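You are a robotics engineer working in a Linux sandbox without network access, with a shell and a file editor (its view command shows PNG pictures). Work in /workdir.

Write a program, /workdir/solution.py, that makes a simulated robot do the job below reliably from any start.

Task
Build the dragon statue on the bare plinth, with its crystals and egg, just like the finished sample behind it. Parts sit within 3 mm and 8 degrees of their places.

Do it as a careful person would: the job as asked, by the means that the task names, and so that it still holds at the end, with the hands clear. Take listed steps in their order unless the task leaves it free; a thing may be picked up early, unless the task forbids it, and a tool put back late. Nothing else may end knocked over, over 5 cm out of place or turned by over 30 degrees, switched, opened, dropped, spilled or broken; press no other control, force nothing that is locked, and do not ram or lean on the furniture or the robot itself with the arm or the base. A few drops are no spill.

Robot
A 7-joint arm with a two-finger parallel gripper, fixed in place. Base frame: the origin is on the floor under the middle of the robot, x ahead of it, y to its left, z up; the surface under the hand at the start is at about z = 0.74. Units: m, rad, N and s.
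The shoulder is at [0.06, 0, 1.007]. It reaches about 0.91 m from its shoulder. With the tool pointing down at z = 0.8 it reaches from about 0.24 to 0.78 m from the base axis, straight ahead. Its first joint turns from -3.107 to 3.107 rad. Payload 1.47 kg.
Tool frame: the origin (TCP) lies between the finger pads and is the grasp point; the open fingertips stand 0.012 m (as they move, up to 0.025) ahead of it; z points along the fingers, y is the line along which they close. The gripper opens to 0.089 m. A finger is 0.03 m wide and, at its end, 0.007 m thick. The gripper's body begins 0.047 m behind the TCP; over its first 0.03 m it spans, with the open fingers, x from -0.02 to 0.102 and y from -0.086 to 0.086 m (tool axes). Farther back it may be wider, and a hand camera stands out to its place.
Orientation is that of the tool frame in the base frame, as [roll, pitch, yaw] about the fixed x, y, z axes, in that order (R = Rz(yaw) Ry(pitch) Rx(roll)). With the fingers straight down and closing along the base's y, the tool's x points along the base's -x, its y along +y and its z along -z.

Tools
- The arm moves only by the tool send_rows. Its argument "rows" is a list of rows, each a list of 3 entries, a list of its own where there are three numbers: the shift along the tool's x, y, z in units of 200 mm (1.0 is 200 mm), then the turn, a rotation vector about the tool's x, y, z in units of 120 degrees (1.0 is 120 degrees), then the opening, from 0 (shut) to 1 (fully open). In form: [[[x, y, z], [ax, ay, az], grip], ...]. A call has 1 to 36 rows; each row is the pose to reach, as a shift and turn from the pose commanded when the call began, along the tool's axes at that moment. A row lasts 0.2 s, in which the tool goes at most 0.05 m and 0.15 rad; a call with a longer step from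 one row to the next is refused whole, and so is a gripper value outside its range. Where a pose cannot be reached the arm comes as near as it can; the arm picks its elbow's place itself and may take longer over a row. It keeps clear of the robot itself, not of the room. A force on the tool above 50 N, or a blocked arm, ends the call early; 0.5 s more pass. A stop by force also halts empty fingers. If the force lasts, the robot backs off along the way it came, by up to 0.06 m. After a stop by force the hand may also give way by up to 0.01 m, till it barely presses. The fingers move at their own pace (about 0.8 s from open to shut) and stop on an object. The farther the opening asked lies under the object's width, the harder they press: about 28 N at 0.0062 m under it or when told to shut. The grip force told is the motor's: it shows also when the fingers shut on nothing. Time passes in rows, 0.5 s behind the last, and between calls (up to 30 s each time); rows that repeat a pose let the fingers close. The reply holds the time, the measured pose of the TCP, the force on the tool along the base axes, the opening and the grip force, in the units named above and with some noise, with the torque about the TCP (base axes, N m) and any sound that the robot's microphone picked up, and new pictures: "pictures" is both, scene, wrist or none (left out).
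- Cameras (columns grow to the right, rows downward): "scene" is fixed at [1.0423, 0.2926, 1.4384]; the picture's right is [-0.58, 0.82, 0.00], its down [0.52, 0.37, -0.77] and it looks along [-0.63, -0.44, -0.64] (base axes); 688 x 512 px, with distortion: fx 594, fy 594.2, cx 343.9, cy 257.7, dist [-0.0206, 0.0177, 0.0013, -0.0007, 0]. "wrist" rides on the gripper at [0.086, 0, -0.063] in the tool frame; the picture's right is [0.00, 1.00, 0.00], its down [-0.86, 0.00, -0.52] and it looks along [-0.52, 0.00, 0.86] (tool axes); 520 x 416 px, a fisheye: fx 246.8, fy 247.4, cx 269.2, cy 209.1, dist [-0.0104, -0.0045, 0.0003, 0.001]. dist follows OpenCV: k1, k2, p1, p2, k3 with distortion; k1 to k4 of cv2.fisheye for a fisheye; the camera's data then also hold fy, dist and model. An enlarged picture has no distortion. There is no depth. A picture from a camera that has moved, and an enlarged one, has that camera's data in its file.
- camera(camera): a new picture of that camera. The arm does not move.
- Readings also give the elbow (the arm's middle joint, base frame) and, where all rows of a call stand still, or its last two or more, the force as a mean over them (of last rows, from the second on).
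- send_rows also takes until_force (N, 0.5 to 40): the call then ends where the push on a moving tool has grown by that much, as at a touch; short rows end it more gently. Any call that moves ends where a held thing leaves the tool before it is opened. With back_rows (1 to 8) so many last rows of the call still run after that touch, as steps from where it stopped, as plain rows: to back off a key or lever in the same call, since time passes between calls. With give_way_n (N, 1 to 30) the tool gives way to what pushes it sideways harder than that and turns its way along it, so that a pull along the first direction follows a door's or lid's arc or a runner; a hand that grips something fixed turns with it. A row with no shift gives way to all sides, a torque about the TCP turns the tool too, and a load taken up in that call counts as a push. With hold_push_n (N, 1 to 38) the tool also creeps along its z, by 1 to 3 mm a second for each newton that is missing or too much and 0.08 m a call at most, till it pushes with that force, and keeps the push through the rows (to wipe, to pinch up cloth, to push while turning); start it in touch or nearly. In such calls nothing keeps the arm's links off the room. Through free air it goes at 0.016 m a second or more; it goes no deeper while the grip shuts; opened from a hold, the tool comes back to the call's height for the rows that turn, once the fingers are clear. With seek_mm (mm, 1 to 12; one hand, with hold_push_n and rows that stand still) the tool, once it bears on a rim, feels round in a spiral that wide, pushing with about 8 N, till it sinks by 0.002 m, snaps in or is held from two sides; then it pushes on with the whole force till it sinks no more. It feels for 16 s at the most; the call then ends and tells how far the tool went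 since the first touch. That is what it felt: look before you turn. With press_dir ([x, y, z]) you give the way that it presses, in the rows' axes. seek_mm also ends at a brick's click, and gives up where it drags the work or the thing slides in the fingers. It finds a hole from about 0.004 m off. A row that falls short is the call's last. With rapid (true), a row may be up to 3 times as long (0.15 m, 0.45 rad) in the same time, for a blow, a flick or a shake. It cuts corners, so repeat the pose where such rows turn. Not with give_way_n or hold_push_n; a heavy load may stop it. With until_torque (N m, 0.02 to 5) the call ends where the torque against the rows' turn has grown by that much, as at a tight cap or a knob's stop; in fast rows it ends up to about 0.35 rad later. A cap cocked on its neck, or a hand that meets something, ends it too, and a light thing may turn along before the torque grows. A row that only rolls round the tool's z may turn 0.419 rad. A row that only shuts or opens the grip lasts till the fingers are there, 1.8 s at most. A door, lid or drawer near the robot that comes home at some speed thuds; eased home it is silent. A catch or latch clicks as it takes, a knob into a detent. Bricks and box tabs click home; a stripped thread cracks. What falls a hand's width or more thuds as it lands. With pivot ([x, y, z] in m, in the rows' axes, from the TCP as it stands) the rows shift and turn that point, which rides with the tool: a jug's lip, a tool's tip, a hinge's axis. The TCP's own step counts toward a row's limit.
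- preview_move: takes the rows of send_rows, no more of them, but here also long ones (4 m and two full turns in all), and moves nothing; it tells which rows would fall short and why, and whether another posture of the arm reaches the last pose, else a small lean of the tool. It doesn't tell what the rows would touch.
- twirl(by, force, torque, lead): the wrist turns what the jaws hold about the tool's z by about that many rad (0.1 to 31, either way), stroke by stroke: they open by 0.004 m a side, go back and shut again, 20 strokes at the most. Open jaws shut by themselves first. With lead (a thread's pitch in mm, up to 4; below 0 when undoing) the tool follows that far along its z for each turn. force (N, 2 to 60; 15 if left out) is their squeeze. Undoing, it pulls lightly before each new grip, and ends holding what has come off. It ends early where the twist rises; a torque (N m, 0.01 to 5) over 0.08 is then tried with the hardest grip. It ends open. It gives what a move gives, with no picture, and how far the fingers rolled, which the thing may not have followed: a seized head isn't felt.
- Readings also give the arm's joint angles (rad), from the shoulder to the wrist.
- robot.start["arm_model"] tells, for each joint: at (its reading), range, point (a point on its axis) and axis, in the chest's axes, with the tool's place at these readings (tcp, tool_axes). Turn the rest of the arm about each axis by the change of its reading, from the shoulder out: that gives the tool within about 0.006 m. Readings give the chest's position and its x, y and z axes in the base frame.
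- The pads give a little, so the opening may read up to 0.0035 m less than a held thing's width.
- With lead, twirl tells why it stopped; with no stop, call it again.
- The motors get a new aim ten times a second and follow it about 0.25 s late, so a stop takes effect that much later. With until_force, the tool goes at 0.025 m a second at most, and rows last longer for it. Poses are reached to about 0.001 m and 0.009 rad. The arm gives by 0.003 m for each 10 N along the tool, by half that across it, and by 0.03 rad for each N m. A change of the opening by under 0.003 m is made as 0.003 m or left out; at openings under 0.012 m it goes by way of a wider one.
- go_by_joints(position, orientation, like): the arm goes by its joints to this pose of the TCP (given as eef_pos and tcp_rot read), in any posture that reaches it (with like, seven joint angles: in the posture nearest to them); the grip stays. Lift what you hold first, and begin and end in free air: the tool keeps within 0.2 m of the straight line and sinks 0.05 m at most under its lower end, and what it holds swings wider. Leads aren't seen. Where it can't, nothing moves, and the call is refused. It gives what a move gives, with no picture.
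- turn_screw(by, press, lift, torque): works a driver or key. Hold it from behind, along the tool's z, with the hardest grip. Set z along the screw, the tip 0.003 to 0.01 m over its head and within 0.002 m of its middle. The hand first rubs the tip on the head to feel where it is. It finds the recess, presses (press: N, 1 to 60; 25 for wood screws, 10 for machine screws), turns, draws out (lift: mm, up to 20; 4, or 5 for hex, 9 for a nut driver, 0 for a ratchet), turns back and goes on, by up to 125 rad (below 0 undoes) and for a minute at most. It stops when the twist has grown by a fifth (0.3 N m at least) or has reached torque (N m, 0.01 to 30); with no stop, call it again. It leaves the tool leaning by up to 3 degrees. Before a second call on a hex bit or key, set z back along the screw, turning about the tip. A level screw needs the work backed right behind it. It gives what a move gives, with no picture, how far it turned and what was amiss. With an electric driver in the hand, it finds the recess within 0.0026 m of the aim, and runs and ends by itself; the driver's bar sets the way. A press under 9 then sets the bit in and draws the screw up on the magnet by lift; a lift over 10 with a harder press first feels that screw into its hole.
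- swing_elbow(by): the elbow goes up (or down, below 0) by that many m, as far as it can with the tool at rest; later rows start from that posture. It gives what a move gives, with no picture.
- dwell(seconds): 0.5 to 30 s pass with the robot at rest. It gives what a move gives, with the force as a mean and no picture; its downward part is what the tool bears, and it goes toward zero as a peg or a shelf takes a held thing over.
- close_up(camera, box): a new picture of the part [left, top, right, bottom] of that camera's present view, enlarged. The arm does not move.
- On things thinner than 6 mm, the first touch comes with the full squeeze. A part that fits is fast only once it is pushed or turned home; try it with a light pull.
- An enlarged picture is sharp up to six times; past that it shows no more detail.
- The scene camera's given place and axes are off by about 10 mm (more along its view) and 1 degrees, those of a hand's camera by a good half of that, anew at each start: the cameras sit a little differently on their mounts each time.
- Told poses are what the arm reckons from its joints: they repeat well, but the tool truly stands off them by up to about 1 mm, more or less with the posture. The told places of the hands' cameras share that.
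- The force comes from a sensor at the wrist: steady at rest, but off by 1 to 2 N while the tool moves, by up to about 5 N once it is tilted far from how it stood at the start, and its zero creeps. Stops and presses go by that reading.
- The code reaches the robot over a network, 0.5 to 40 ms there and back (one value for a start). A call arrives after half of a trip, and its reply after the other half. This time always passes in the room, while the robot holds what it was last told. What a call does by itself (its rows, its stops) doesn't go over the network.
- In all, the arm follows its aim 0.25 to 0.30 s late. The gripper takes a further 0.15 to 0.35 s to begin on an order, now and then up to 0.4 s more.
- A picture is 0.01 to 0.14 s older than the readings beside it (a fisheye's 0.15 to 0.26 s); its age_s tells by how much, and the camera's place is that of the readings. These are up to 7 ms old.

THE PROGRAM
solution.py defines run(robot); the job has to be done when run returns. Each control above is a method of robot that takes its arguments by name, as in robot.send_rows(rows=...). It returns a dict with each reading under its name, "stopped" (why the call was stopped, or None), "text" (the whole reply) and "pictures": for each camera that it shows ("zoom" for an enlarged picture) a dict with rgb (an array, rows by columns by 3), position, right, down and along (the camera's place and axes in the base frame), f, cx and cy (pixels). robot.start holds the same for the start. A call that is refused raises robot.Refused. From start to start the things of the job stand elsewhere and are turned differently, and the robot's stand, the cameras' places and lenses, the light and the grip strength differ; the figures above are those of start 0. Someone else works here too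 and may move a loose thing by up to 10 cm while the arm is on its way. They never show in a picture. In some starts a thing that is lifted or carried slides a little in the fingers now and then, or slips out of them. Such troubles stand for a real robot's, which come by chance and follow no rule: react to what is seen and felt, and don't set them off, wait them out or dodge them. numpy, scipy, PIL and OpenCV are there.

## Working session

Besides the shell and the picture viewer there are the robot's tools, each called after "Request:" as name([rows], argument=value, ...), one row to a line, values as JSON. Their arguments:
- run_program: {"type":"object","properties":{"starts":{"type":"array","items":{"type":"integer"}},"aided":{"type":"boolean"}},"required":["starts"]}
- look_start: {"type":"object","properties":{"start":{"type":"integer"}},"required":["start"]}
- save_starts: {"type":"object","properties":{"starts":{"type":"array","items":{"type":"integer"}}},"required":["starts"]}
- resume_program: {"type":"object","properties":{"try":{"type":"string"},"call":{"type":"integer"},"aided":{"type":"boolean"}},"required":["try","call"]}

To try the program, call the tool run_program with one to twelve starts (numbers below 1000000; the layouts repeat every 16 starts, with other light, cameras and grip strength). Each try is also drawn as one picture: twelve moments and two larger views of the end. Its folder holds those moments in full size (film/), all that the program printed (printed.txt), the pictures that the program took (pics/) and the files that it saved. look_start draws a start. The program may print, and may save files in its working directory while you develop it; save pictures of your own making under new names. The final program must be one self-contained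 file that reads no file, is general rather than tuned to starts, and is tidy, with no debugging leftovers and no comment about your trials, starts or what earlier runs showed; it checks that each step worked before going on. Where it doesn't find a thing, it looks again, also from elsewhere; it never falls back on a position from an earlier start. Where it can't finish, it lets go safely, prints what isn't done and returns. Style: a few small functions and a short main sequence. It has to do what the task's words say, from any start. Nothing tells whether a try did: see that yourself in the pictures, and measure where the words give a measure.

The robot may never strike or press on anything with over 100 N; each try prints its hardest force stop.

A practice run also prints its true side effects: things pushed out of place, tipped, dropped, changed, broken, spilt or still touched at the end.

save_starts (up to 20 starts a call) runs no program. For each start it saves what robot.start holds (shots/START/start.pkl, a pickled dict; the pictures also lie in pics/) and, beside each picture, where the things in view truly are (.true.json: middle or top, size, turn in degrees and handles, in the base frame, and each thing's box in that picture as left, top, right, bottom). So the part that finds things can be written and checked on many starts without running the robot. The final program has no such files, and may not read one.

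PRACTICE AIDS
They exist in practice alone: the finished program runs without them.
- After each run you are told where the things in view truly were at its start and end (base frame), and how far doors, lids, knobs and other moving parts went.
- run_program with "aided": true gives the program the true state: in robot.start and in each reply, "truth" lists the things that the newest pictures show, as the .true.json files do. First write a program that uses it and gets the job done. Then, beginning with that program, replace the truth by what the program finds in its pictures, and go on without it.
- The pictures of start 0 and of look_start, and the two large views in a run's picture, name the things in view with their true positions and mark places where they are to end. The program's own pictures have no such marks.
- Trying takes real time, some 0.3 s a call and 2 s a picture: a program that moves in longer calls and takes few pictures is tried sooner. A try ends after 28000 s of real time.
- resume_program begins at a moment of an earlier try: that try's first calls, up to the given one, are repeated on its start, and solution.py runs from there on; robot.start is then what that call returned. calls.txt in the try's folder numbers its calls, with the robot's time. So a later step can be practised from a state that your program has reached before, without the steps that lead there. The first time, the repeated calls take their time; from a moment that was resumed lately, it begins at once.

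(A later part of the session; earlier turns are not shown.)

```bash
cd /workdir; cat src/f_arm.py src/g_find.py
```

```text
# ---------------------------------------------------------------- the arm

CAMERA_AT = np.array([0.086, 0, -0.063])
SHORT = "the arm fell short"


def glide(start, goal, step, turn_step):
    """Poses from start to goal, turning the way round that the last joint can take."""
    spin = bearing(goal) - bearing(start) - roll_of(goal) + roll_of(start)
    shift, lean = goal[:3, 3] - start[:3, 3], lean_of(goal) - lean_of(start)
    count = int(np.ceil(max(norm(shift) / step, np.hypot(spin, norm(lean)) / turn_step, 1)))
    return [within_reach(pose(start[:3, 3] + k * shift, lean_of(start) + k * lean) @ hand((0, 0, 0), yaw_of(start) + k * spin))
            for k in np.arange(1, count + 1) / count]


class Arm:
    """Moves the robot by poses in the base frame; `aim` is the pose last commanded."""

    def __init__(self, robot):
        self.robot, self.width = robot, MAX_OPENING
        self.note(robot.start)
        self.aim = self.tcp
        self.hand_camera, self.room_camera = Camera(self, "wrist"), Camera(self, "scene")

    def note(self, reply):
        self.tcp = pose(reply["eef_pos"], Rotation.from_euler("xyz", reply["tcp_rot"]).as_rotvec())
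        self.time, self.force, self.opening, self.joints = reply["t"], np.array(reply["ft_force"]), reply["opening"], reply["joint angles"]
        return reply["stopped"]

    def send(self, path, **options):
        steps = [inv(self.aim) @ T for T in path]
        rows = [[(T[:3, 3] / 0.2).tolist(), (turn_of(T) / (120 * DEG)).tolist(), self.width / MAX_OPENING] for T in steps]
        reply = self.robot.send_rows(rows=rows, **options)
        stop = self.note(reply) or (SHORT if "out of reach" in reply["text"] else None)
        way, self.aim = unit(path[-1][:3, 3] - self.aim[:3, 3]), path[-1]
        if stop and "on the row's line" in stop:
            self.aim = shifted(self.aim, way * (way @ (self.tcp - self.aim)[:3, 3]))
        if stop and (apart(self.aim, self.tcp)[0] > 4 * MM or "on the row's line" not in stop):
            self.rest()
            self.aim = self.tcp
        return stop

    def follow(self, path, **options):
        """Goes through the poses; returns why it stopped on the way, if it did."""
        for k in range(0, len(path), 36):
            if stop := self.send(path[k:k + 36], **options):
                return stop
        return None

    def move(self, goal, step=0.035, **options):
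        return self.follow(glide(self.aim, goal, step, 0.1), **options)

    def jump(self, goal):
        goal = within_reach(goal)
        like = [bearing(goal), 0.2, 0.0, 1.7, 0.0, 1.24, np.clip(roll_of(goal), -3, 3)]
        try:
            stop = self.note(self.robot.go_by_joints(position=goal[:3, 3].tolist(), like=np.array(like).tolist(),
                                                     orientation=Rotation.from_matrix(goal[:3, :3]).as_euler("xyz").tolist()))
        except self.robot.Refused:
            return SHORT
        self.aim = self.tcp if stop else goal
        return stop

    def travel(self, goal, scene, load=None):
        """Goes up, across and down to the goal: low by rows where that works, else high by the joints."""
        ceiling = scene.points[:, 2].max() + 0.13 + (0 if load is None else norm(load, axis=1).max())
        twisted = abs(self.joints[2]) > 0.9 or abs(self.joints[6] - roll_of(self.aim)) > 1.2
        steep = max(norm(lean_of(self.aim)), norm(lean_of(goal))) > 32 * DEG and apart(self.aim, goal)[1] > 15 * DEG
        stop = SHORT if load is None and (twisted or steep) else self.follow(self.low_way(goal, scene, load, ceiling))
        return self.high_way(goal, ceiling) if stop == SHORT else stop

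    def high_way(self, goal, ceiling):
        """Goes by the joints to above the goal, or else to an easy pose near there, and on by rows."""
        top = at_height(goal, max(ceiling, goal[2, 3]))
        stop = self.move(at_height(self.aim, max(ceiling, self.aim[2, 3])))
        stop = self.jump(top) if stop in (None, SHORT) else stop
        if stop == SHORT:
            self.jump(upright(SHOULDER * [1, 1, 0], bearing(goal)) @ hand((0.45, 0, top[2, 3]), -roll_of(goal)))
            stop = self.move(top)
        return self.move(goal) if stop in (None, SHORT) else stop

    def low_way(self, goal, scene, load, ceiling):
        """The poses on the lowest way to the goal that clears the scene."""
        steps = (0.04, 0.12) if load is None else (0.03, 0.08)
        for level in np.r_[np.arange(min(self.aim[2, 3], goal[2, 3]), ceiling, 0.015), ceiling]:
            start, end = (at_height(T, max(level, T[2, 3])) for T in (self.aim, goal))
            across = glide(start, end, *steps)
            if all(scene.clearance(T, max(self.width, self.opening), load) > 0.018 for T in across[:-1]):
                break
        return glide(self.aim, start, *steps) + across + glide(end, goal, *steps)

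    def trim(self, goal):
        """Takes out the little by which the tool has come to rest beside the goal."""
        self.rest()
        self.move(shifted(self.aim, (goal - self.tcp)[:3, 3]))
        self.rest()

    def grip(self, width):
        self.width = float(np.clip(width, 0, MAX_OPENING))
        self.send([self.aim])

    def rest(self):
        self.note(self.robot.dwell(seconds=0.5))


class Camera:
    """One of the two cameras; `mount` corrects its told place and `gains` its colour cast."""

    def __init__(self, arm, name):
        self.arm, self.name, self.mount, self.gains = arm, name, np.eye(4), np.ones(3)
        self.first = Picture(arm.robot.start["pictures"][name], arm.tcp, arm.opening, self.mount)

    @property
    def place(self):
        return (self.arm.tcp @ inv(self.first.tcp) if self.name == "wrist" else np.eye(4)) @ self.first.told @ self.mount

    def photograph(self, centre=None, radius=None):
        """A picture with the arm at rest: the whole view, or enlarged round a ball."""
        self.arm.rest()
        box, lens, robot = None, self.first.lens, self.arm.robot
        if centre is not None:
            u = pixels(lens, apply(inv(self.place), centre) + radius * GLOBE)
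            box = np.clip([u.min(0), u.max(0)], 0, lens["rgb"].shape[1::-1]).astype(int)
        if box is None or np.ptp(box, axis=0).min() < 30 or np.ptp(box, axis=0).max() > 330:
            data = robot.camera(camera=self.name)["pictures"][self.name]
        else:
            data = robot.close_up(camera=self.name, box=box.ravel().tolist())["pictures"]["zoom"]
        return Picture(data, self.arm.tcp, self.arm.opening, self.mount, self.gains)


def aimed(target, distance, yaw, tilt, pitch):
    """The pose of the tool in which the hand camera sees the target `pitch` off the fingers' direction."""
    turned = hand((0, 0, 0), yaw, tilt)
    return shifted(turned, target - apply(turned, CAMERA_AT + distance * np.array([-np.sin(pitch), 0, np.cos(pitch)])))


def viewpoints(target, scene, distance, count, worth=lambda T: 1):
    """Poses of the tool from which the hand camera sees the target from well-spread directions."""
    options = []
    for yaw in np.arange(0, 360, 30) * DEG:
        for tilt, pitch in np.radians([(0, 25), (15, 15), (-12, 33), (-25, 33), (28, 10)]):
            for extra in (0, 0.04, 0.08):
                T = aimed(target, distance + extra, yaw, tilt, pitch)
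                if spare_reach(T) > 0 and abs(roll_of(T)) < MAX_ROLL and scene.clearance(T, MAX_OPENING) > 0.025:
                    options.append((T, unit(target - apply(T, CAMERA_AT))))
                    break
    if len(options) <= count:
        return [T for T, _ in options]
    poses, sights = map(np.array, zip(*options))
    values, spread, chosen = np.array([worth(T) for T in poses]), 1 + sights[:, 2] / 2, []
    for _ in range(count):
        chosen.append(np.argmax(values * spread))
        spread = norm(sights[:, None] - sights[chosen], axis=2).min(1)
    return list(poses[chosen])


def tour(arm, scene, poses, centre=None, radius=None):
    """Takes a picture from each of the poses, the nearest first."""
    pictures, arm.width = [], MAX_OPENING
    while poses:
        T = poses.pop(np.argmin([abs(roll_of(T) - roll_of(arm.aim)) + 3 * apart(T, arm.aim)[0] for T in poses]))
        if not arm.travel(T, scene):
            pictures.append(arm.hand_camera.photograph(centre, radius))
    return pictures


# ---------------------------------------------------------------- finding the plinth and the parts

TABLE, STATUE_HEIGHT = 0.74, 0.21
SURE, CERTAIN = 0.55, 0.75
TINTS, UNSEEN = {"red": 0.32, "blue": 0.27, "green": 0.2, "gold": 0.3}, 255
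AROUND_BOARD = np.array([[0.04, 0.25], [0.04, 0.04]])
SKY = Scene(TABLE + STATUE_HEIGHT, {}, {}, np.array([[0.5, 0, TABLE + STATUE_HEIGHT]]))


def seek_plinth(arm, centre, span, yaws, filled=()):
    """Looks for the plinth within `span` of a point, and calibrates the hand camera if it is bare; returns its pose, or None."""
    for picture in tour(arm, SKY, [aimed(centre, 0.4, np.arctan2(centre[1], centre[0]), 15 * DEG, 15 * DEG)]):
        _, guess = match_plinth(picture, centre, span, yaws, 3 * MM)
        if len(pictures := tour(arm, SKY, viewpoints(guess[:3, 3], SKY, 0.3, 6), guess[:3, 3], 0.135)) < 3:
            break
        yaws = [yaw for yaw in yaws if abs(np.sin(yaw - heading(guess))) < 0.1]
        _, guess = max((match_plinth(view, guess[:3, 3], 0.03, yaws, 1.5 * MM) for view in pictures), key=lambda match: match[0])
        plinth, mount, share = calibrate(pictures, guess, filled)
        if share > SURE:
            if not filled:
                arm.hand_camera.mount, arm.hand_camera.gains = mount, arm.hand_camera.gains * colour_gains(pictures, plinth)
            return plinth
    return None


def find_plinth(arm):
    """Looks over the table till the bare plinth is found."""
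    for x, y in [(0.58, -0.1), (0.56, 0.2), (0.5, -0.4), (0.42, 0.0)]:
        plinth = seek_plinth(arm, np.array([x, y, TABLE + (BOARD_SIZE[2] + PLINTH_SIZE[2]) * MM]), 0.24, np.arange(0, 360, 5) * DEG)
        if plinth is not None:
            return plinth
    raise Trouble("the bare plinth was not found")


def follow_plinth(arm, scene):
    """The scene with the plinth measured anew, in case it has moved, and with what sits on it."""
    filled = [name for name, part in KIT.items() if scene.seated(part)]
    plinth = seek_plinth(arm, scene.plinth[:3, 3], 0.12, heading(scene.plinth) + np.arange(-45, 46, 5) * DEG, filled)
    if plinth is None:
        return scene
    moved = {name: plinth @ inv(scene.plinth) @ scene.poses[name] for name in filled}
    return replace(scene, poses={**scene.poses, **moved}).with_block("plinth", plinth, PLINTH_SIZE)


def colour_map(picture, scene):
    """For each pixel the number of its colour in TINTS, counted from 1; 0 for none, UNSEEN for what is known already."""
    labels = np.max([number * (tint(picture.rgb, colour) > TINTS[colour]) for number, colour in enumerate(TINTS, 1)], axis=0).astype(np.uint8)
    return np.where(known(picture, scene), UNSEEN, cv2.dilate(labels, np.ones((2, 2))))


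def carve(pictures, scene, low, high, pitch):
    """The lumps of new things in a box of space, as (colour, points): places that show one colour from nearly all sides."""
    maps = [colour_map(picture, scene) for picture in pictures]
    heights = np.arange(low[2], high[2], pitch)
    floor = lattice(low, [*high[:2], low[2]], pitch)[:, :, 0]
    volume = np.zeros((len(heights), *floor.shape[:2]), np.uint8)
    for layer, z in zip(volume, heights - low[2]):
        votes = np.array([cv2.remap(labels, picture.project(floor + z * UP), None, cv2.INTER_NEAREST, borderValue=UNSEEN)
                          for picture, labels in zip(pictures, maps)])
        hits = np.array([(votes == number).sum(0) for number in range(1, len(TINTS) + 1)])
        likely = hits.max(0) >= np.maximum(3, (votes == 0).sum(0))
        against = (votes[:, likely] == 0) & ~np.array([hidden(picture, floor[likely] + z * UP, scene) for picture in pictures])
        layer[likely] = (1 + hits[:, likely].argmax(0)) * (hits[:, likely].max(0) > 3 * against.sum(0))
    lumps = []
    for number, colour in enumerate(TINTS, 1):
        labels, count = ndimage.label(ndimage.binary_dilation(volume == number))
        lumps += [(colour, np.argwhere((labels == k) & (volume == number))[:, [1, 2, 0]] * pitch + low) for k in range(1, count + 1)]
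    return [(colour, points) for colour, points in lumps if len(points) * pitch ** 3 > 1500 * MM ** 3]


def misfit(part, T, lump):
    """How badly the part at T covers the lump."""
    own = apply(T, part.inside)
    return cKDTree(lump).query(DICE.choice(own, 200))[0].mean() + cKDTree(own).query(DICE.choice(lump, 200))[0].mean()


def quarter_turns(T, count=4):
    return [T @ upright((0, 0, 0), k * 90 * DEG) for k in range(count)]


def stand_on(scene, part, lump):
    """The poses in which the part can stand where the lump is, square to the plinth."""
    middle = upright(lump.mean(0), heading(scene.plinth))
    return [at_height(T @ pose(-part.centre_of_mass), scene.stand_top) for T in quarter_turns(middle, 4 // part.symmetry)]


def survey(arm, plinth):
    """The scene with each part on its stand; what stands off the board is clutter, and a fence keeps the hand from what lies beyond."""
    board = plinth @ pose(np.array([*BOARD_MIDDLE, -PLINTH_SIZE[2]]) * MM)
    scene = Scene(board[2, 3] - BOARD_SIZE[2] * MM, {}, {}, np.zeros((0, 3)))
    scene = scene.with_block("board", board, BOARD_SIZE).with_block("plinth", plinth, PLINTH_SIZE)
    pictures, lumps, around = [], [], []
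    for x, y, count in [(-0.22, 0.02, 5), (0.22, 0.02, 5), (0.12, -0.22, 2)]:
        pictures += tour(arm, SKY, viewpoints(apply(plinth, [x, y, 0]), SKY, 0.3, count))
    box = apply(plinth, [[-0.42, -0.38, -0.024], [0.42, 0.22, 0.18]])
    for colour, lump in carve(pictures, scene, box.min(0), box.max(0), 4 * MM):
        (lumps if scene.over_board(lump.mean(0)) else around).append((colour, lump))
    parts = list(KIT.values())
    costs = np.array([[min(misfit(part, T, lump) for T in stand_on(scene, part, lump)) + (colour != part.colour) for colour, lump in lumps]
                      for part in parts])
    for i, k in zip(*linear_sum_assignment(costs)):
        if costs[i, k] < 1:
            T = best_fit(parts[i], stand_on(scene, parts[i], lumps[k][1]), pictures, scene, slack=(20, 20, 1, 0, 0, 0), reaches=(6, 4, 3)).pose
            scene = scene.with_part(parts[i].name, T).with_stand(parts[i], T)
    fence = lattice((-0.55, -0.3, -0.04), (0.55, 0.3, 0.16), (1.1, 0.025, 0.025)).reshape(-1, 3)
    return scene.with_clutter(apply(plinth, fence), *(lump[::3] for _, lump in around))


def refine_plinth(arm, scene):
    """The scene with the bare plinth measured from near by, which also calibrates the hand camera better."""
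    centre = scene.plinth[:3, 3]
    plinth, mount, share = calibrate(tour(arm, scene, viewpoints(centre, scene, 0.19, 8), centre, 0.125), scene.plinth)
    if share < SURE:
        return follow_plinth(arm, scene)
    arm.hand_camera.mount = mount
    return scene.with_block("plinth", plinth, PLINTH_SIZE)


def calibrate_room_camera(arm, scene):
    """Corrects the room camera's told place and its colours on the bare plinth."""
    camera, centre = arm.room_camera, scene.plinth[:3, 3]
    arm.travel(hand(centre + 0.1 * unit((centre - camera.place[:3, 3]) * [1, 1, 0]) + 0.3 * UP, 0), scene)
    for radius in (0.2, 0.135):
        picture = camera.photograph(centre, radius)
        seen, mount, share = calibrate([picture], match_plinth(picture, centre, 0.08, [heading(scene.plinth)], 1.5 * MM)[1])
        if share > SURE:
            camera.mount = inv(picture.told) @ scene.plinth @ inv(seen) @ picture.told @ mount
            camera.gains = camera.gains * colour_gains([picture], seen)


def in_view(points, eye, others):
    """The share of the points that show against no part."""
    centre = points.mean(0)
    sketch = Sketch(eye, centre, norm(points - centre, axis=1).max(), 60)
    sketch.draw_parts(others.poses)
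    return 1 - sketch.covered(points).mean()


def look_at(arm, others, points, count, radius=0):
    """Close pictures of the thing that these points lie on, which is at least so large."""
    scene, centre = others.with_clutter(points), (points.min(0) + points.max(0)) / 2
    radius = norm(points - centre, axis=1).max(initial=radius)
    poses = viewpoints(centre, scene, 0.15 + radius, count, lambda T: 0.1 + in_view(points[::5], apply(T, CAMERA_AT), others))
    return tour(arm, scene, poses, centre, radius + 0.012)


def locate(arm, others, part, guess):
    """Measures the part's pose; unless it was put in its place, each way that its peg can sit is tried."""
    pictures = look_at(arm, others, apply(guess, part.surface), 3)
    ways = 1 if others.with_part(part.name, guess).seated(part) else 4 // part.symmetry
    return best_fit(part, quarter_turns(guess, ways), pictures, others, slack=(20, 20, 20, 15, 15, 5))


def identify(arm, others, part, lump):
    """Measures the pose of a part that lies anyhow where the lump is; looks twice if that is doubtful."""
    best = Fit(pose(lump.mean(0)))
    for _ in range(2):
        if len(pictures := look_at(arm, others, lump, 6, part.radius)) > 2:
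            result = wide_fit(part, swarm(part, lump.mean(0), pictures, others), pictures, others)
            best = max(best, result, key=lambda result: result.share)
        if not 0.4 < best.share < CERTAIN:
            break
        lump = apply(best.pose, part.surface)
    return best


def search(arm, others, part, near):
    """Looks for a lost part near a point, then on and around the board. What stands upright off the board is the sample's."""
    spots = apply(others.plinth, lattice((-0.33, -0.2, 0), (0.33, 0.06, 0), (0.22, 0.26, 1)).reshape(-1, 3))
    for centre in [np.r_[near[:2], spots[0, 2]], *spots[np.argsort(norm(spots - near, axis=1))]]:
        if len(pictures := tour(arm, SKY, viewpoints(centre, SKY, 0.26, 6))) < 3:
            continue
        lumps = carve(pictures, others, np.r_[centre[:2] - 0.18, others.floor + 2 * MM], centre + 0.18, 4 * MM)
        lumps = [lump for colour, lump in lumps if colour == part.colour and others.over_board(lump.mean(0), AROUND_BOARD)]
        for lump in sorted(lumps, key=len, reverse=True)[:3]:
            result = identify(arm, others, part, lump)
            if result.share > SURE and (tilt_of(result.pose) > 8 * DEG or others.over_board(result.pose[:3, 3])):
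                return result.pose
    return None


def squared(scene, part, T):
    """The pose, set upright and square to the plinth if the part stands nearly so."""
    askew = wrap(4 * (heading(T) - heading(scene.plinth))) / 4
    if tilt_of(T) > 4 * DEG or (abs(askew) > 8 * DEG and part.symmetry == 1):
        return T
    return upright(apply(T, part.centre_of_mass), heading(T) - askew) @ pose(-part.centre_of_mass)


def find(arm, scene, part):
    """The scene with the part's pose measured anew, or without the part if it is nowhere to be found."""
    others, last = scene.without(part.name), scene.poses.get(part.name)
    result = Fit(arm.tcp) if last is None else locate(arm, others, part, last)
    T = result.pose if result.share > SURE else search(arm, others, part, result.pose[:3, 3])
    if T is None:
        return others
    if tilt_of(T) < 4 * DEG and abs(T[2, 3] - scene.stand_top) < 2.5 * MM and apart(T, scene.blocks.get(part.name, [T])[0])[0] < 0.02:
        others = others.with_block(part.name, at_height(squared(scene, part, T), scene.stand_top))
    elif tilt_of(T) > 25 * DEG and (gap := others.ground_gap(apply(T, part.solid))) < 2 * MM:
        T = shifted(T, -gap * UP)
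    return others.with_part(part.name, T)
```

```bash
cd /workdir; cat src/h_plan.py
```

```text
# ---------------------------------------------------------------- choosing a grasp and a place

PAD = np.array([15, 18.5]) * MM
PICK_PLAY, RELEASE_PLAY, HOVER = 13 * MM, 8 * MM, 0.05
CRAMPED = 25
TILTS, SLOPES = np.arange(-63, 64, 9) * DEG, np.radians([0, 0, 0, 0, -25, 25])


@dataclass
class Grasp:
    """The tool's pose in the part's frame, the part's width between the pads, and how unsure the hold is."""
    tool: np.ndarray
    width: float
    risk: float = 0

    def like(self, other):
        return abs(self.tool[:3, 1] @ other.tool[:3, 1]) > np.cos(15 * DEG) and abs(self.width - other.width) < 8 * MM


@dataclass
class Place:
    """A pose in which to let go of a part, the height of the ground under it, and how awkward it is to go on from there."""
    name: str
    pose: np.ndarray
    ground: float
    cost: float = 0


def squeeze(points, spots):
    """Closes the pads on points given in the tool's axes, with their middles at each of the spots (x, z).

    Returns for both pads how far out they stop, and where (x, z) the part bulges most on or just beside them."""
    x, y, z = points.T
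    beyond, out = np.maximum(abs(x - spots[:, :1]) - PAD[0], abs(z - spots[:, 1:]) - PAD[1]), np.array([[y], [-y]])
    weights = (beyond < 3 * MM) * np.exp(out / MM) + 1e-99
    return np.where(beyond < 0, out, -1).max(2), weights @ points[:, ::2] / weights.sum(2, keepdims=True)


def proper_grasps(part):
    """Grasps of the upright part from above, with the fingertips clear of what it stands on."""
    grasps = []
    for yaw in part.grip_yaw + np.arange(0, 360, 90 if part.symmetry == 4 else 180) * DEG:
        for tilt in np.arange(-35, 36, 2.5) * DEG:
            pads = hand(np.array(part.grip) * MM, yaw, tilt)
            pads = at_height(pads, max(pads[2, 3], PAD @ [abs(np.sin(tilt)), np.cos(tilt)] + 3 * MM))
            width = 2 * squeeze(apply(inv(pads), part.surface), np.zeros((1, 2)))[0].max()
            grasps.append(Grasp(pads @ pose((PAD[1] - fingertip(width)) * UP), width))
    return grasps


def loose_grasps(part, T, margin=3.5):
    """Grasps of a part that lies anyhow: the pads close level on two opposite bulges, at least `margin` mm inside their edges."""
    solid, centre = apply(T, part.solid[::1 + len(part.solid) // 2500]), apply(T, part.centre_of_mass)
    heights, pitch = solid[:, 2] - centre[2], np.clip(part.radius / 12, 1.5 * MM, 5 * MM)
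    spread, low = min(part.radius + 10 * MM, 60 * MM), heights.min() + 1.5 * MM - 2 * pitch
    corners = lattice((-spread, low), (spread, heights.max() - 6 * MM), pitch).reshape(-1, 2)
    grasps = []
    for yaw in np.arctan2(T[1, 2], T[0, 2]) + np.arange(0, 180, 10) * DEG:
        for tilt in TILTS:
            axes, sin, cos = hand(centre, yaw, tilt), np.sin(tilt), np.cos(tilt)
            spots = (corners + [0, PAD @ [abs(sin), cos]]) @ [[cos, sin], [sin, -cos]]
            stops, bulges = squeeze(apply(inv(axes), solid), spots)
            widths, margins, levers = stops.sum(0), (PAD - abs(bulges - spots)).min((0, 2)) / MM, norm(bulges.mean(0), axis=1)
            skews = norm(bulges[0] - bulges[1], axis=1) / np.maximum(widths, MM)
            risks = 15 * skews + np.maximum(8 - margins, 0) + (levers + widths) / (20 * MM) + 2 * (widths < 10 * MM)
            sound = (margins > margin) & (skews < 0.3) & (levers * part.weight < 0.04)
            for k in np.flatnonzero(sound & (widths > 6 * MM) & (widths < MAX_OPENING - 10 * MM)):
                tool = inv(T) @ axes @ pose([spots[k, 0], (stops[0, k] - stops[1, k]) / 2, spots[k, 1] + PAD[1] - fingertip(widths[k])])
                grasps += [Grasp(tool * flip, widths[k], risks[k]) for flip in (1, [-1, -1, 1, 1])]
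    return grasps


def grasp_sets(part, T):
    """The kinds of grasp to try in turn; the last are slight ones, also slanted to reach farther or to get past something."""
    if tilt_of(T) < 25 * DEG:
        yield proper_grasps(part)
    yield loose_grasps(part, T)
    for sideways, away in np.radians([(0, 0), (0, 8), (0, 16), (25, 0), (-25, 0), (0, 28), (0, -25)]):
        yield loose_grasps(part, pose(turn=sideways * np.cross(UP, outward(T)) - away * outward(T)) @ T, 1.5)


def strain(T):
    """How awkward poses of the tool are, also with one finger under the other; infinite where they can't be had."""
    lean, roll = np.arccos(np.clip(-T[..., 2, 2], -1, 1)), abs(roll_of(T))
    possible = (lean < MAX_LEAN) & (roll < MAX_ROLL + 0.2) & (spare_reach(shifted(T, 0.04 * UP)) > 0)
    return np.where(possible, 4 * lean + 15 * T[..., 2, 1] ** 2 + 0.15 * roll + 10 * np.maximum(roll - MAX_ROLL, 0), np.inf)


def effort(others, tools, widths, ground, play):
    """How awkward it is to grip at each of the tool's poses; infinite where the arm can't get there or a finger meets the ground."""
    lowest = tools[:, 2, 3] + fingertip(widths) * tools[:, 2, 2] - PAD[0] * abs(tools[:, 2, 0]) - (widths / 2 + 13 * MM) * abs(tools[:, 2, 1])
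    costs, free = np.full(len(tools), np.inf), lowest > ground + 1 * MM
    costs[free] = strain(tools[free])
    free = costs < np.inf
    costs[free] += CRAMPED * ~others.open_to(tools[free], widths[free] + play)
    return costs


def efforts(others, grasps, places, play):
    """How awkward each grasp is at each place."""
    tools, widths = np.reshape([grasp.tool for grasp in grasps], (-1, 4, 4)), np.array([grasp.width for grasp in grasps])
    return np.reshape([place.cost + effort(others, place.pose @ tools, widths, place.ground, play) for place in places], (len(places), len(grasps)))


def picking(others, part, starts, grasps):
    """How awkward each grasp is with the part in each of the starts."""
    grounds = [T[2, 3] if tilt_of(T) < 4 * DEG else min(others.board_top, apply(T, part.solid)[:, 2].min()) for T in starts]
    return efforts(others, grasps, [Place("start", T, ground) for T, ground in zip(starts, grounds)], PICK_PLAY)


def outlook(others, part, grasps, starts, places):
    """For each start, how awkward it is at best to get the part from there to one of the places."""
    onward = efforts(others, grasps, places, RELEASE_PLAY).min(0, initial=np.inf) + [grasp.risk for grasp in grasps]
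    best = [k for k in np.argsort(onward)[:1000] if onward[k] < np.inf and fits_round(part, grasps[k])]
    return (picking(others, part, starts, [grasps[k] for k in best]) + onward[best]).min(1, initial=40)


def fits_round(part, grasp):
    """Whether the slightly opened hand keeps off the part."""
    return hand_clearance(grasp.tool, min(grasp.width + RELEASE_PLAY, MAX_OPENING), part.solid) > 0.5 * MM


def backed(tool, by=HOVER):
    return tool @ pose(-by * UP)


def crowding(others, part, T, grasp, play):
    """How tight it is for the hand, which comes and goes along its fingers and takes the part straight up or down.

    It is infinite where the hand would touch something."""
    opening, tool, own = min(grasp.width + play, MAX_OPENING), T @ grasp.tool, apply(T, part.solid)
    empty = [backed(tool, by) for by in (0, 0.015, 0.03, HOVER)] + [shifted(backed(tool), rise * UP) for rise in (0.025, 0.05)]
    laden = [shifted(tool, rise * UP) for rise in (0.02, 0.04, 0.07, 0.1)]
    if min(others.clearance(tool, width) for width in (opening, grasp.width)) < 0.5 * MM:
        return np.inf
    gaps = np.array([min(hand_clearance(within_reach(T), opening, points) for T in way)
                     for way, points in ((empty, own), (empty + laden, others.things))]) / MM
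    return np.inf if gaps.min() < 0.5 else max(0, *([4, 10] - gaps))


def best_move(others, part, start, places, grasps):
    """The best grasp and place, or None; there is no start if the part is in the hand already."""
    costs = efforts(others, grasps, places, RELEASE_PLAY) + [grasp.risk for grasp in grasps]
    if start is not None:
        costs += picking(others, part, [start], grasps)
    axes, best, choice = np.reshape([grasp.tool[:3, :3] for grasp in grasps], (-1, 9)), np.inf, None
    for _ in range(300):
        if costs.min(initial=np.inf) >= best:
            break
        i, k = np.unravel_index(costs.argmin(), costs.shape)
        at_start = 0 if start is None else crowding(others, part, start, grasps[k], PICK_PLAY)
        at_end = 0 if at_start == np.inf else crowding(others, part, places[i].pose, grasps[k], RELEASE_PLAY)
        if costs[i, k] + max(at_start, at_end) < best:
            best, choice = costs[i, k] + max(at_start, at_end), (grasps[k], places[i])
        alike = axes @ axes[k] > 2.999
        costs[:, alike] += min(at_start, 2)
        costs[i, alike] += min(at_end, 2)
        costs[i if at_start < np.inf else slice(None), k] = np.inf
    return choice


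def sockets(name, seats, costs, part):
    """Places with the peg in a socket, all the way or far enough to stay there."""
    return [Place(name, shifted(seat, rise * MM * UP), seat[2, 3], cost + rise / 2 + 2 * max(rise + 8 - part.peg_length, 0))
            for seat, cost in zip(seats, costs) for rise in np.arange(0, part.peg_length - 3.5, 2)]


def goal_places(scene, part):
    """The part's own socket, between where it should be and where the part under it was seen."""
    seat = scene.home(part)
    if part.parent in scene.poses:
        seen = halfway(seat, scene.poses[part.parent] @ pose(np.array(part.socket) * MM))
        seat = upright([*seen[:2, 3], seat[2, 3]], heading(seen))
    return sockets("goal", quarter_turns(seat, part.symmetry), [0, 20, 20, 20], part)


def stand_places(scene, part):
    """The sockets of the free stands that take the part's peg."""
    stands = [T for name, (T, _) in scene.blocks.items() if name in KIT and KIT[name].peg_width == part.peg_width]
    above = part.solid[part.solid[:, 2] > 0]
    seats = [seat for T in stands for seat in quarter_turns(T) if scene.headroom(seat[None], above).min() > -4 * MM]
    costs = outlook(scene, part, proper_grasps(part), seats, goal_places(scene, part))
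    return sockets("stand", seats, costs - costs.min(initial=np.inf), part)


def free_spots(scene, count):
    """Random points on the board and on the plinth that are away from their edges and from the parts."""
    spots = np.vstack([apply(T, DICE.uniform(-1, 1, (count, 3)) * (box[0, 1] - [margin, margin, 0]))
                       for (T, box), margin in ((scene.blocks["board"], 0.06), (scene.blocks["plinth"], 0.035))])
    return spots[cKDTree(scene.things[:, :2]).query(spots[:, :2])[0] > 0.05]


def settle(part, turns):
    """How the part comes to lie on level ground when it is let go in each of these turns."""
    points = part.solid[ConvexHull(part.solid).vertices] - part.centre_of_mass
    for step in np.linspace(0.12, 0, 150):
        feet = turns @ pose(points[(turns[:, 2, :3] @ points.T).argmin(1)])
        turns = pose(turn=step * np.cross(unit(feet[:, :3, 3]), UP)) @ turns
    return turns


def ways_to_lie(part, grasps):
    """The commonest ways in which the part comes to lie, each with grasps and with the turns in which they let it go for that."""
    grasps = DICE.choice(grasps, 1500)
    turns = np.array([hand((0, 0, 0), 0, DICE.choice(TILTS)) @ pose(turn=(DICE.choice(SLOPES), 0, 0)) @ inv(grasp.tool) for grasp in grasps])
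    turns[:, :3, 3] = 0
    rests, *nudged = (settle(part, pose(turn=np.radians([x, y, 0])) @ turns) for x, y in [(0, 0), (0, 12), (0, -12), (8, 0), (-8, 0)])
    left = np.all([(rests * other)[:, 2].sum(1) > np.cos(60 * DEG) for other in nudged], axis=0)
    for _ in range(6):
        alike = (rests[:, 2] @ rests[:, 2].T > np.cos(12 * DEG)) & left
        rest, members = rests[alike.sum(1).argmax()], alike[alike.sum(1).argmax()]
        if members.sum() > 2:
            near = turns[members, 2] @ rest[2] > np.cos(15 * DEG)
            yield rest, grasps[members], np.where(near[:, None, None], rest, rest @ inv(rests[members]) @ turns[members])
        left &= ~members


def laid(part, spots, turns):
    """Poses in which the part has these turns, its centre of mass over the spots and its lowest point level with them."""
    poses = turns @ pose(-part.centre_of_mass)
    return pose(spots - apply_each(poses, part.solid)[..., 2].min(1, keepdims=True) * UP) @ poses


def board_places(scene, part, grasps):
    """Places to let go of the part, so that it can be taken better. A flat one may lie on a stand, where the pads get round it."""
    onward, places = stand_places(scene, part) + goal_places(scene, part), []
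    for rest, holds, turns in ways_to_lie(part, grasps):
        spots = free_spots(scene, 2000)
        k, spins = DICE.integers(len(holds), size=len(spots)), pose(turn=DICE.uniform(-np.pi, np.pi, (len(spots), 1)) * UP)
        holds, turns, drops = holds[k], turns[k], DICE.choice([0, 5, 10, 16], len(spots)) * MM
        if np.ptp(part.solid @ rest[2, :3]) < STAND_SIZE[2] * MM:
            spots[::2] = DICE.choice([T[:3, 3] for name, (T, _) in scene.blocks.items() if name in KIT], len(spots[::2]))
            turns[::2] = rest
        releases, rests = laid(part, spots + drops[:, None] * UP, spins @ turns), laid(part, spots, spins @ rest)
        costs = 8 * np.arccos(np.clip(turns[:, 2] @ rest[2], -1, 1)) + drops / (4 * MM) + 30 * abs(apply(inv(scene.plinth), spots)[:, 1])
        tools, widths = releases @ [grasp.tool for grasp in holds], np.array([grasp.width for grasp in holds])
        rough = costs + effort(scene, tools, widths, scene.board_top, RELEASE_PLAY) + DICE.uniform(0, 8, len(spots))
        clear = np.all([scene.headroom(poses, part.solid[::5], 4).min(1) > -2 * MM for poses in (releases, rests)], axis=0)
        best = [k for k in np.argsort(rough) if clear[k] and rough[k] < np.inf][:80]
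        ahead = outlook(scene, part, loose_grasps(part, rest), rests[best], onward) + DICE.uniform(0, 2, len(best))
        places += [Place("board", releases[best[k]], scene.board_top, costs[best[k]] + ahead[k]) for k in np.argsort(ahead)[:12]]
    return places


def plan(others, part, start, grasps, failed=()):
    """A grasp and a place that bring the part nearer to its goal, or None. A part held anyhow goes on a stand first."""
    if start is not None:
        costs = picking(others, part, [start], grasps)[0]
        grasps = [grasps[k] for k in np.flatnonzero(costs < costs.min(initial=np.inf) + CRAMPED / 2) if fits_round(part, grasps[k])]
    for name in ("goal", "stand", "board") if all(grasp.risk == 0 for grasp in grasps) else ("stand", "goal", "board"):
        if grasps and failed.count(name) < 2:
            places = board_places(others, part, grasps) if name == "board" else (goal_places if name == "goal" else stand_places)(others, part)
            if choice := best_move(others, part, start, places, grasps):
                return choice
    return None
```

```bash
cd /workdir; cat src/i_hand.py src/j_job.py
```

```text
# ---------------------------------------------------------------- picking and putting

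GIVE = np.array([0.15, 0.15, 0.25]) * MM
PROBES = [(0, 0), (2.5, 0), (-2.5, 0), (0, 2.5), (0, -2.5)]


def holding(arm):
    return arm.width == 0 and arm.opening > 3 * MM


def relieve(arm, free):
    """Gives way to the force that has come on top of `free`."""
    arm.rest()
    arm.move(shifted(arm.aim, (arm.force - free) * GIVE))


def release(arm):
    arm.grip(max(arm.opening + RELEASE_PLAY, arm.width))
    if not arm.move(backed(arm.aim), step=0.015):
        arm.move(shifted(arm.aim, 0.04 * UP), step=0.02)


def pick(arm, scene, part, grasp):
    """Closes the fingers on the part; tells whether they hold what they should.

    Shutting from wide open would drive their tips into the ground, so they first go only a little under the part's width."""
    tool = scene.poses[part.name] @ grasp.tool
    arm.width = min(grasp.width + PICK_PLAY, MAX_OPENING)
    if arm.travel(backed(tool), scene) or arm.move(tool, until_force=6):
        return False
    arm.trim(tool)
    free = arm.force
    if grasp.width > 0.03:
        arm.grip(grasp.width - 0.011)
        if arm.opening < grasp.width - 8 * MM:
            return False
    arm.grip(0)
    relieve(arm, free)
    return holding(arm) and abs(arm.opening - grasp.width) < 8 * MM


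def carry(arm, others, part, grasp, tool):
    return arm.travel(tool, others, apply(inv(grasp.tool), part.surface[::7]))


def stage(arm, others, load):
    """Poses of the tool, one roll after another, in which the room camera sees the load against a plain ground."""
    view, size, roll = arm.room_camera.photograph(), norm(load, axis=1).max(), roll_of(arm.aim)
    busy = ((colour_map(view, others) > 0) | (tint(view.rgb, "gold") > 0.15)).astype(np.float32)
    rolls = np.clip(roll, -1.3, 1.3) + np.radians([75, 25, -25, -75]) * np.copysign(1, roll)
    spots, options = apply(others.plinth, lattice((-0.2, -0.12, size), (0.2, 0.04, size + 0.2), 0.04).reshape(-1, 3)), []
    for spot in spots[others.tree.query(spots)[0] > size + 0.015]:
        sight = unit(view.eye - spot)
        lean = np.clip(np.arcsin(sight[2]) - 25 * DEG, 0, 28 * DEG) * unit(np.cross(-UP, sight))
        poses = [pose(spot, lean) @ hand((0, 0, 0), bearing(pose(spot)) - roll) for roll in rolls]
        ground = cv2.remap(busy, view.project(np.array([apply(T, load) for T in poses])), None, cv2.INTER_NEAREST, borderValue=2)
        options.append((ground.mean() + norm(spot - others.plinth[:3, 3]) / 2 + 10 * max(0.01 - spare_reach(poses[0]), 0), poses))
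    options.sort(key=lambda option: option[0])
    return next((poses for _, poses in options if all(others.clearance(T, arm.opening, load) > 0.025 for T in poses)), [])


def fit_in_hand(part, grasp, pictures, others):
    """Fits the held part to the pictures: near where it should be, or else however it can have slid and swung."""
    pads, expected = pose((fingertip(grasp.width) - PAD[1]) * UP), inv(grasp.tool)
    slack = (5, 0.5, 8, 2, 10, 2) if grasp.risk == 0 else (5, 2, 8, 8, 10, 8)
    near = fit(part, expected, pictures, others, slack, pads, (6, 4, 2.5, 1.5, 1.5), held=True)
    if near.share > CERTAIN:
        return near
    x, z, swing = lattice((-16, -8, -90), (16, 28, 90), (4, 4, 6)).reshape(-1, 3).T[..., None]
    guesses = pads @ pose((x * [1, 0, 0] + z * UP) * MM, swing * [0, DEG, 0]) @ inv(pads) @ expected
    order = np.argsort(-likeness(part, pictures, others, 0.01, held=True)(guesses))
    far = wide_fit(part, guesses[order], pictures, others, slack=np.multiply(slack, 1.5), frame=pads, held=True)
    if far.share < SURE:
        far = wide_fit(part, swarm(part, apply(expected, part.centre_of_mass), pictures, others, held=True), pictures, others, held=True)
    return far if far.score > 1.2 * near.score else near


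def see_in_hand(arm, others, part, grasp):
    """The grasp as the room camera sees it, for the part may have slid or swung between the pads; None if it has slipped out."""
    load, best = apply(inv(grasp.tool), part.surface[::7]), Fit(inv(grasp.tool))
    for _ in range(2):
        pictures = [arm.room_camera.photograph(T[:3, 3], norm(load, axis=1).max() + 0.02)
                    for T in stage(arm, others, load) if holding(arm) and not arm.travel(T, others, load)]
        if not holding(arm):
            return None
        if len(pictures) > 1:
            best = max(best, fit_in_hand(part, grasp, pictures, others), key=lambda result: result.share)
        if best.share > CERTAIN:
            break
    if best.share < SURE:
        return grasp
    distance, angle = apart(best.pose, inv(grasp.tool))
    unmoved = distance < 3 * MM and angle < 4 * DEG and grasp.risk == 0
    return Grasp(inv(halfway(best.pose, inv(grasp.tool)) if unmoved else best.pose), arm.opening, grasp.risk)


def sink(arm, seat, free):
    """Lowers the peg, giving way to side forces, till it goes no deeper; returns how far it stays above its seat."""
    before = np.inf
    while holding(arm):
        arm.move(at_height(arm.aim, seat[2, 3] - 8 * MM), step=1 * MM, until_force=3)
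        if not 0.3 * MM < before - arm.tcp[2, 3] or arm.tcp[2, 3] < seat[2, 3] - 5 * MM:
            break
        before = arm.tcp[2, 3]
        arm.move(shifted(arm.aim, -2 * MM * UP))
        relieve(arm, free)
    return arm.tcp[2, 3] - seat[2, 3]


def plug_in(arm, part, grasp, place):
    """Feels the peg into the socket and presses it home lightly; tells whether it went in."""
    seat, length = at_height(place.pose, place.ground) @ grasp.tool, part.peg_length * MM
    for x, y in PROBES:
        above = shifted(seat, apply(upright((0, 0, 0), yaw_of(seat)), [x * MM, y * MM, length + 5 * MM]))
        if arm.move(above, step=0.01, until_force=5):
            break
        arm.trim(above)
        free = arm.force
        left = sink(arm, seat, free)
        for twist in (4, -8, 13, -18):
            if length - 5 * MM < left < length - 1.5 * MM:
                axis = pose((arm.aim @ inv(grasp.tool))[:3, 3])
                arm.move(axis @ upright((0, 0, 0), twist * DEG) @ inv(axis) @ arm.aim)
                left = sink(arm, seat, free)
        if not holding(arm) or not -5 * MM < left < length + 3 * MM:
            break
        if left < length - 5 * MM:
            arm.move(shifted(arm.aim, -0.012 * UP), step=1 * MM, until_force=8)
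            relieve(arm, free)
            return holding(arm)
        arm.move(at_height(arm.aim, seat[2, 3] + length + 5 * MM), step=5 * MM)
    return False


def set_down(arm, height=TABLE + 0.015):
    """Lowers what the hand holds till it touches, or the tool is at that height."""
    arm.move(at_height(arm.aim, height), step=4 * MM, until_force=3)


def lay_aside(arm, others, part, grasp):
    """Lays what the hand holds on the board, as far from other things as can be."""
    spots = free_spots(others, 300)
    carry(arm, others, part, grasp, hand(spots[others.tree.query(spots)[0].argmax()] + 0.15 * UP, 0))
    set_down(arm)


def put(arm, others, part, grasp, place):
    """Puts the held part in the place, or else in the next best one; returns its pose if that was a socket."""
    failed = []
    while holding(arm) and (grasp := see_in_hand(arm, others, part, grasp)):
        if place.name != "board" or "board" in failed or not best_move(others, part, None, [place], [grasp]):
            if not (choice := plan(others, part, None, [grasp], failed)):
                return lay_aside(arm, others, part, grasp)
            place = choice[1]
        tool = place.pose @ grasp.tool
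        if not carry(arm, others, part, grasp, shifted(tool, HOVER * UP)):
            if place.name == "board":
                return set_down(arm, tool[2, 3] - 2 * MM)
            if plug_in(arm, part, grasp, place):
                return at_height(place.pose, place.ground)
        failed.append(place.name)
        arm.move(shifted(arm.aim, HOVER * UP), step=0.015)
    return None


def move(arm, scene, part, missed):
    """Moves the part a step nearer to its goal; returns the scene as it then should be, without the part if its pose is unsure.

    `missed` keeps the loose grasps that have failed since the part was last held."""
    others, start, end = scene.without(part.name), squared(scene, part, scene.poses[part.name]), None
    sets = ([grasp for grasp in grasps if not any(map(grasp.like, missed))] for grasps in grasp_sets(part, start))
    if not (choice := next(filter(None, (plan(others, part, start, grasps) for grasps in sets)), None)):
        raise Trouble(f"there is no way to take the {part.name}")
    if pick(arm, others.with_part(part.name, start), part, choice[0]):
        missed.clear()
        arm.move(shifted(arm.aim, 0.025 * UP), step=7 * MM)
        end = put(arm, others, part, *choice)
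    elif choice[0].risk > 0:
        missed.append(choice[0])
    release(arm)
    return others if end is None else others.with_part(part.name, end)


# ---------------------------------------------------------------- the job

MOVES, PATIENCE = 14, 9000


def install(arm, scene, part):
    """Looks at the part and moves it, till it is seen in its place; returns the scene as last seen."""
    missed = []
    try:
        for done in range(MOVES + 1):
            scene = find(arm, scene, part)
            if done and not (scene.seated(part) and apart(scene.home(part), scene.poses[part.name])[0] < 2.5 * MM):
                scene = follow_plinth(arm, scene)
            if scene.seated(part) or part.name not in scene.poses or done == MOVES or arm.time > PATIENCE:
                break
            scene = move(arm, scene, part, missed)
    except Trouble as trouble:
        print(trouble)
    return scene


def install_all(arm, scene, parts):
    """Installs the parts tier by tier; one that fails gets a second turn before the next tier comes in the hand's way."""
    for parent in ("plinth", "body", "neck"):
        todo = [part for part in parts if part.parent == parent and (parent == "plinth" or scene.seated(KIT[parent]))]
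        for _ in range(2):
            for part in todo:
                scene = install(arm, scene, part)
            todo = [part for part in todo if not scene.seated(part)]
    return scene


def inspect(arm, scene):
    """The names of the parts that are not seen in their places; a part that carries another one is judged by that."""
    seated = [part for part in KIT.values() if scene.seated(part)]
    points = np.vstack([scene.plinth[:3, 3], *(apply(scene.poses[part.name], part.surface) for part in seated)])
    pictures, good = look_at(arm, scene, points, 8), [part.parent for part in seated]
    for part in seated:
        result = fit(part, scene.poses[part.name], pictures, scene.without(part.name), slack=(3, 3, 3, 3, 3, 2), reaches=(4, 2.5, 1.5))
        good += [part.name] if result.share > 0.35 and scene.with_part(part.name, result.pose).seated(part) else []
    return [name for name in KIT if name not in good]


def build(arm):
    """Plugs in each part, inspects the statue and mends what is amiss; returns the names of the parts that are not in place."""
    scene, amiss = refine_plinth(arm, survey(arm, find_plinth(arm))), list(KIT)
    calibrate_room_camera(arm, scene)
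    for _ in range(3):
        scene = install_all(arm, scene, [KIT[name] for name in amiss])
        if not (amiss := inspect(arm, scene)):
            break
    return [name for name in amiss if not scene.seated(KIT[name])]


def run(robot):
    arm = Arm(robot)
    try:
        amiss = build(arm)
        print("Not in place: " + ", ".join(amiss) if amiss else "The statue is built.")
    except (Trouble, robot.Refused) as trouble:
        print("The statue is not finished:", trouble)
    if holding(arm):
        set_down(arm)
        release(arm)
    arm.move(at_height(arm.aim, max(arm.aim[2, 3], TABLE + STATUE_HEIGHT + 0.13)))
```

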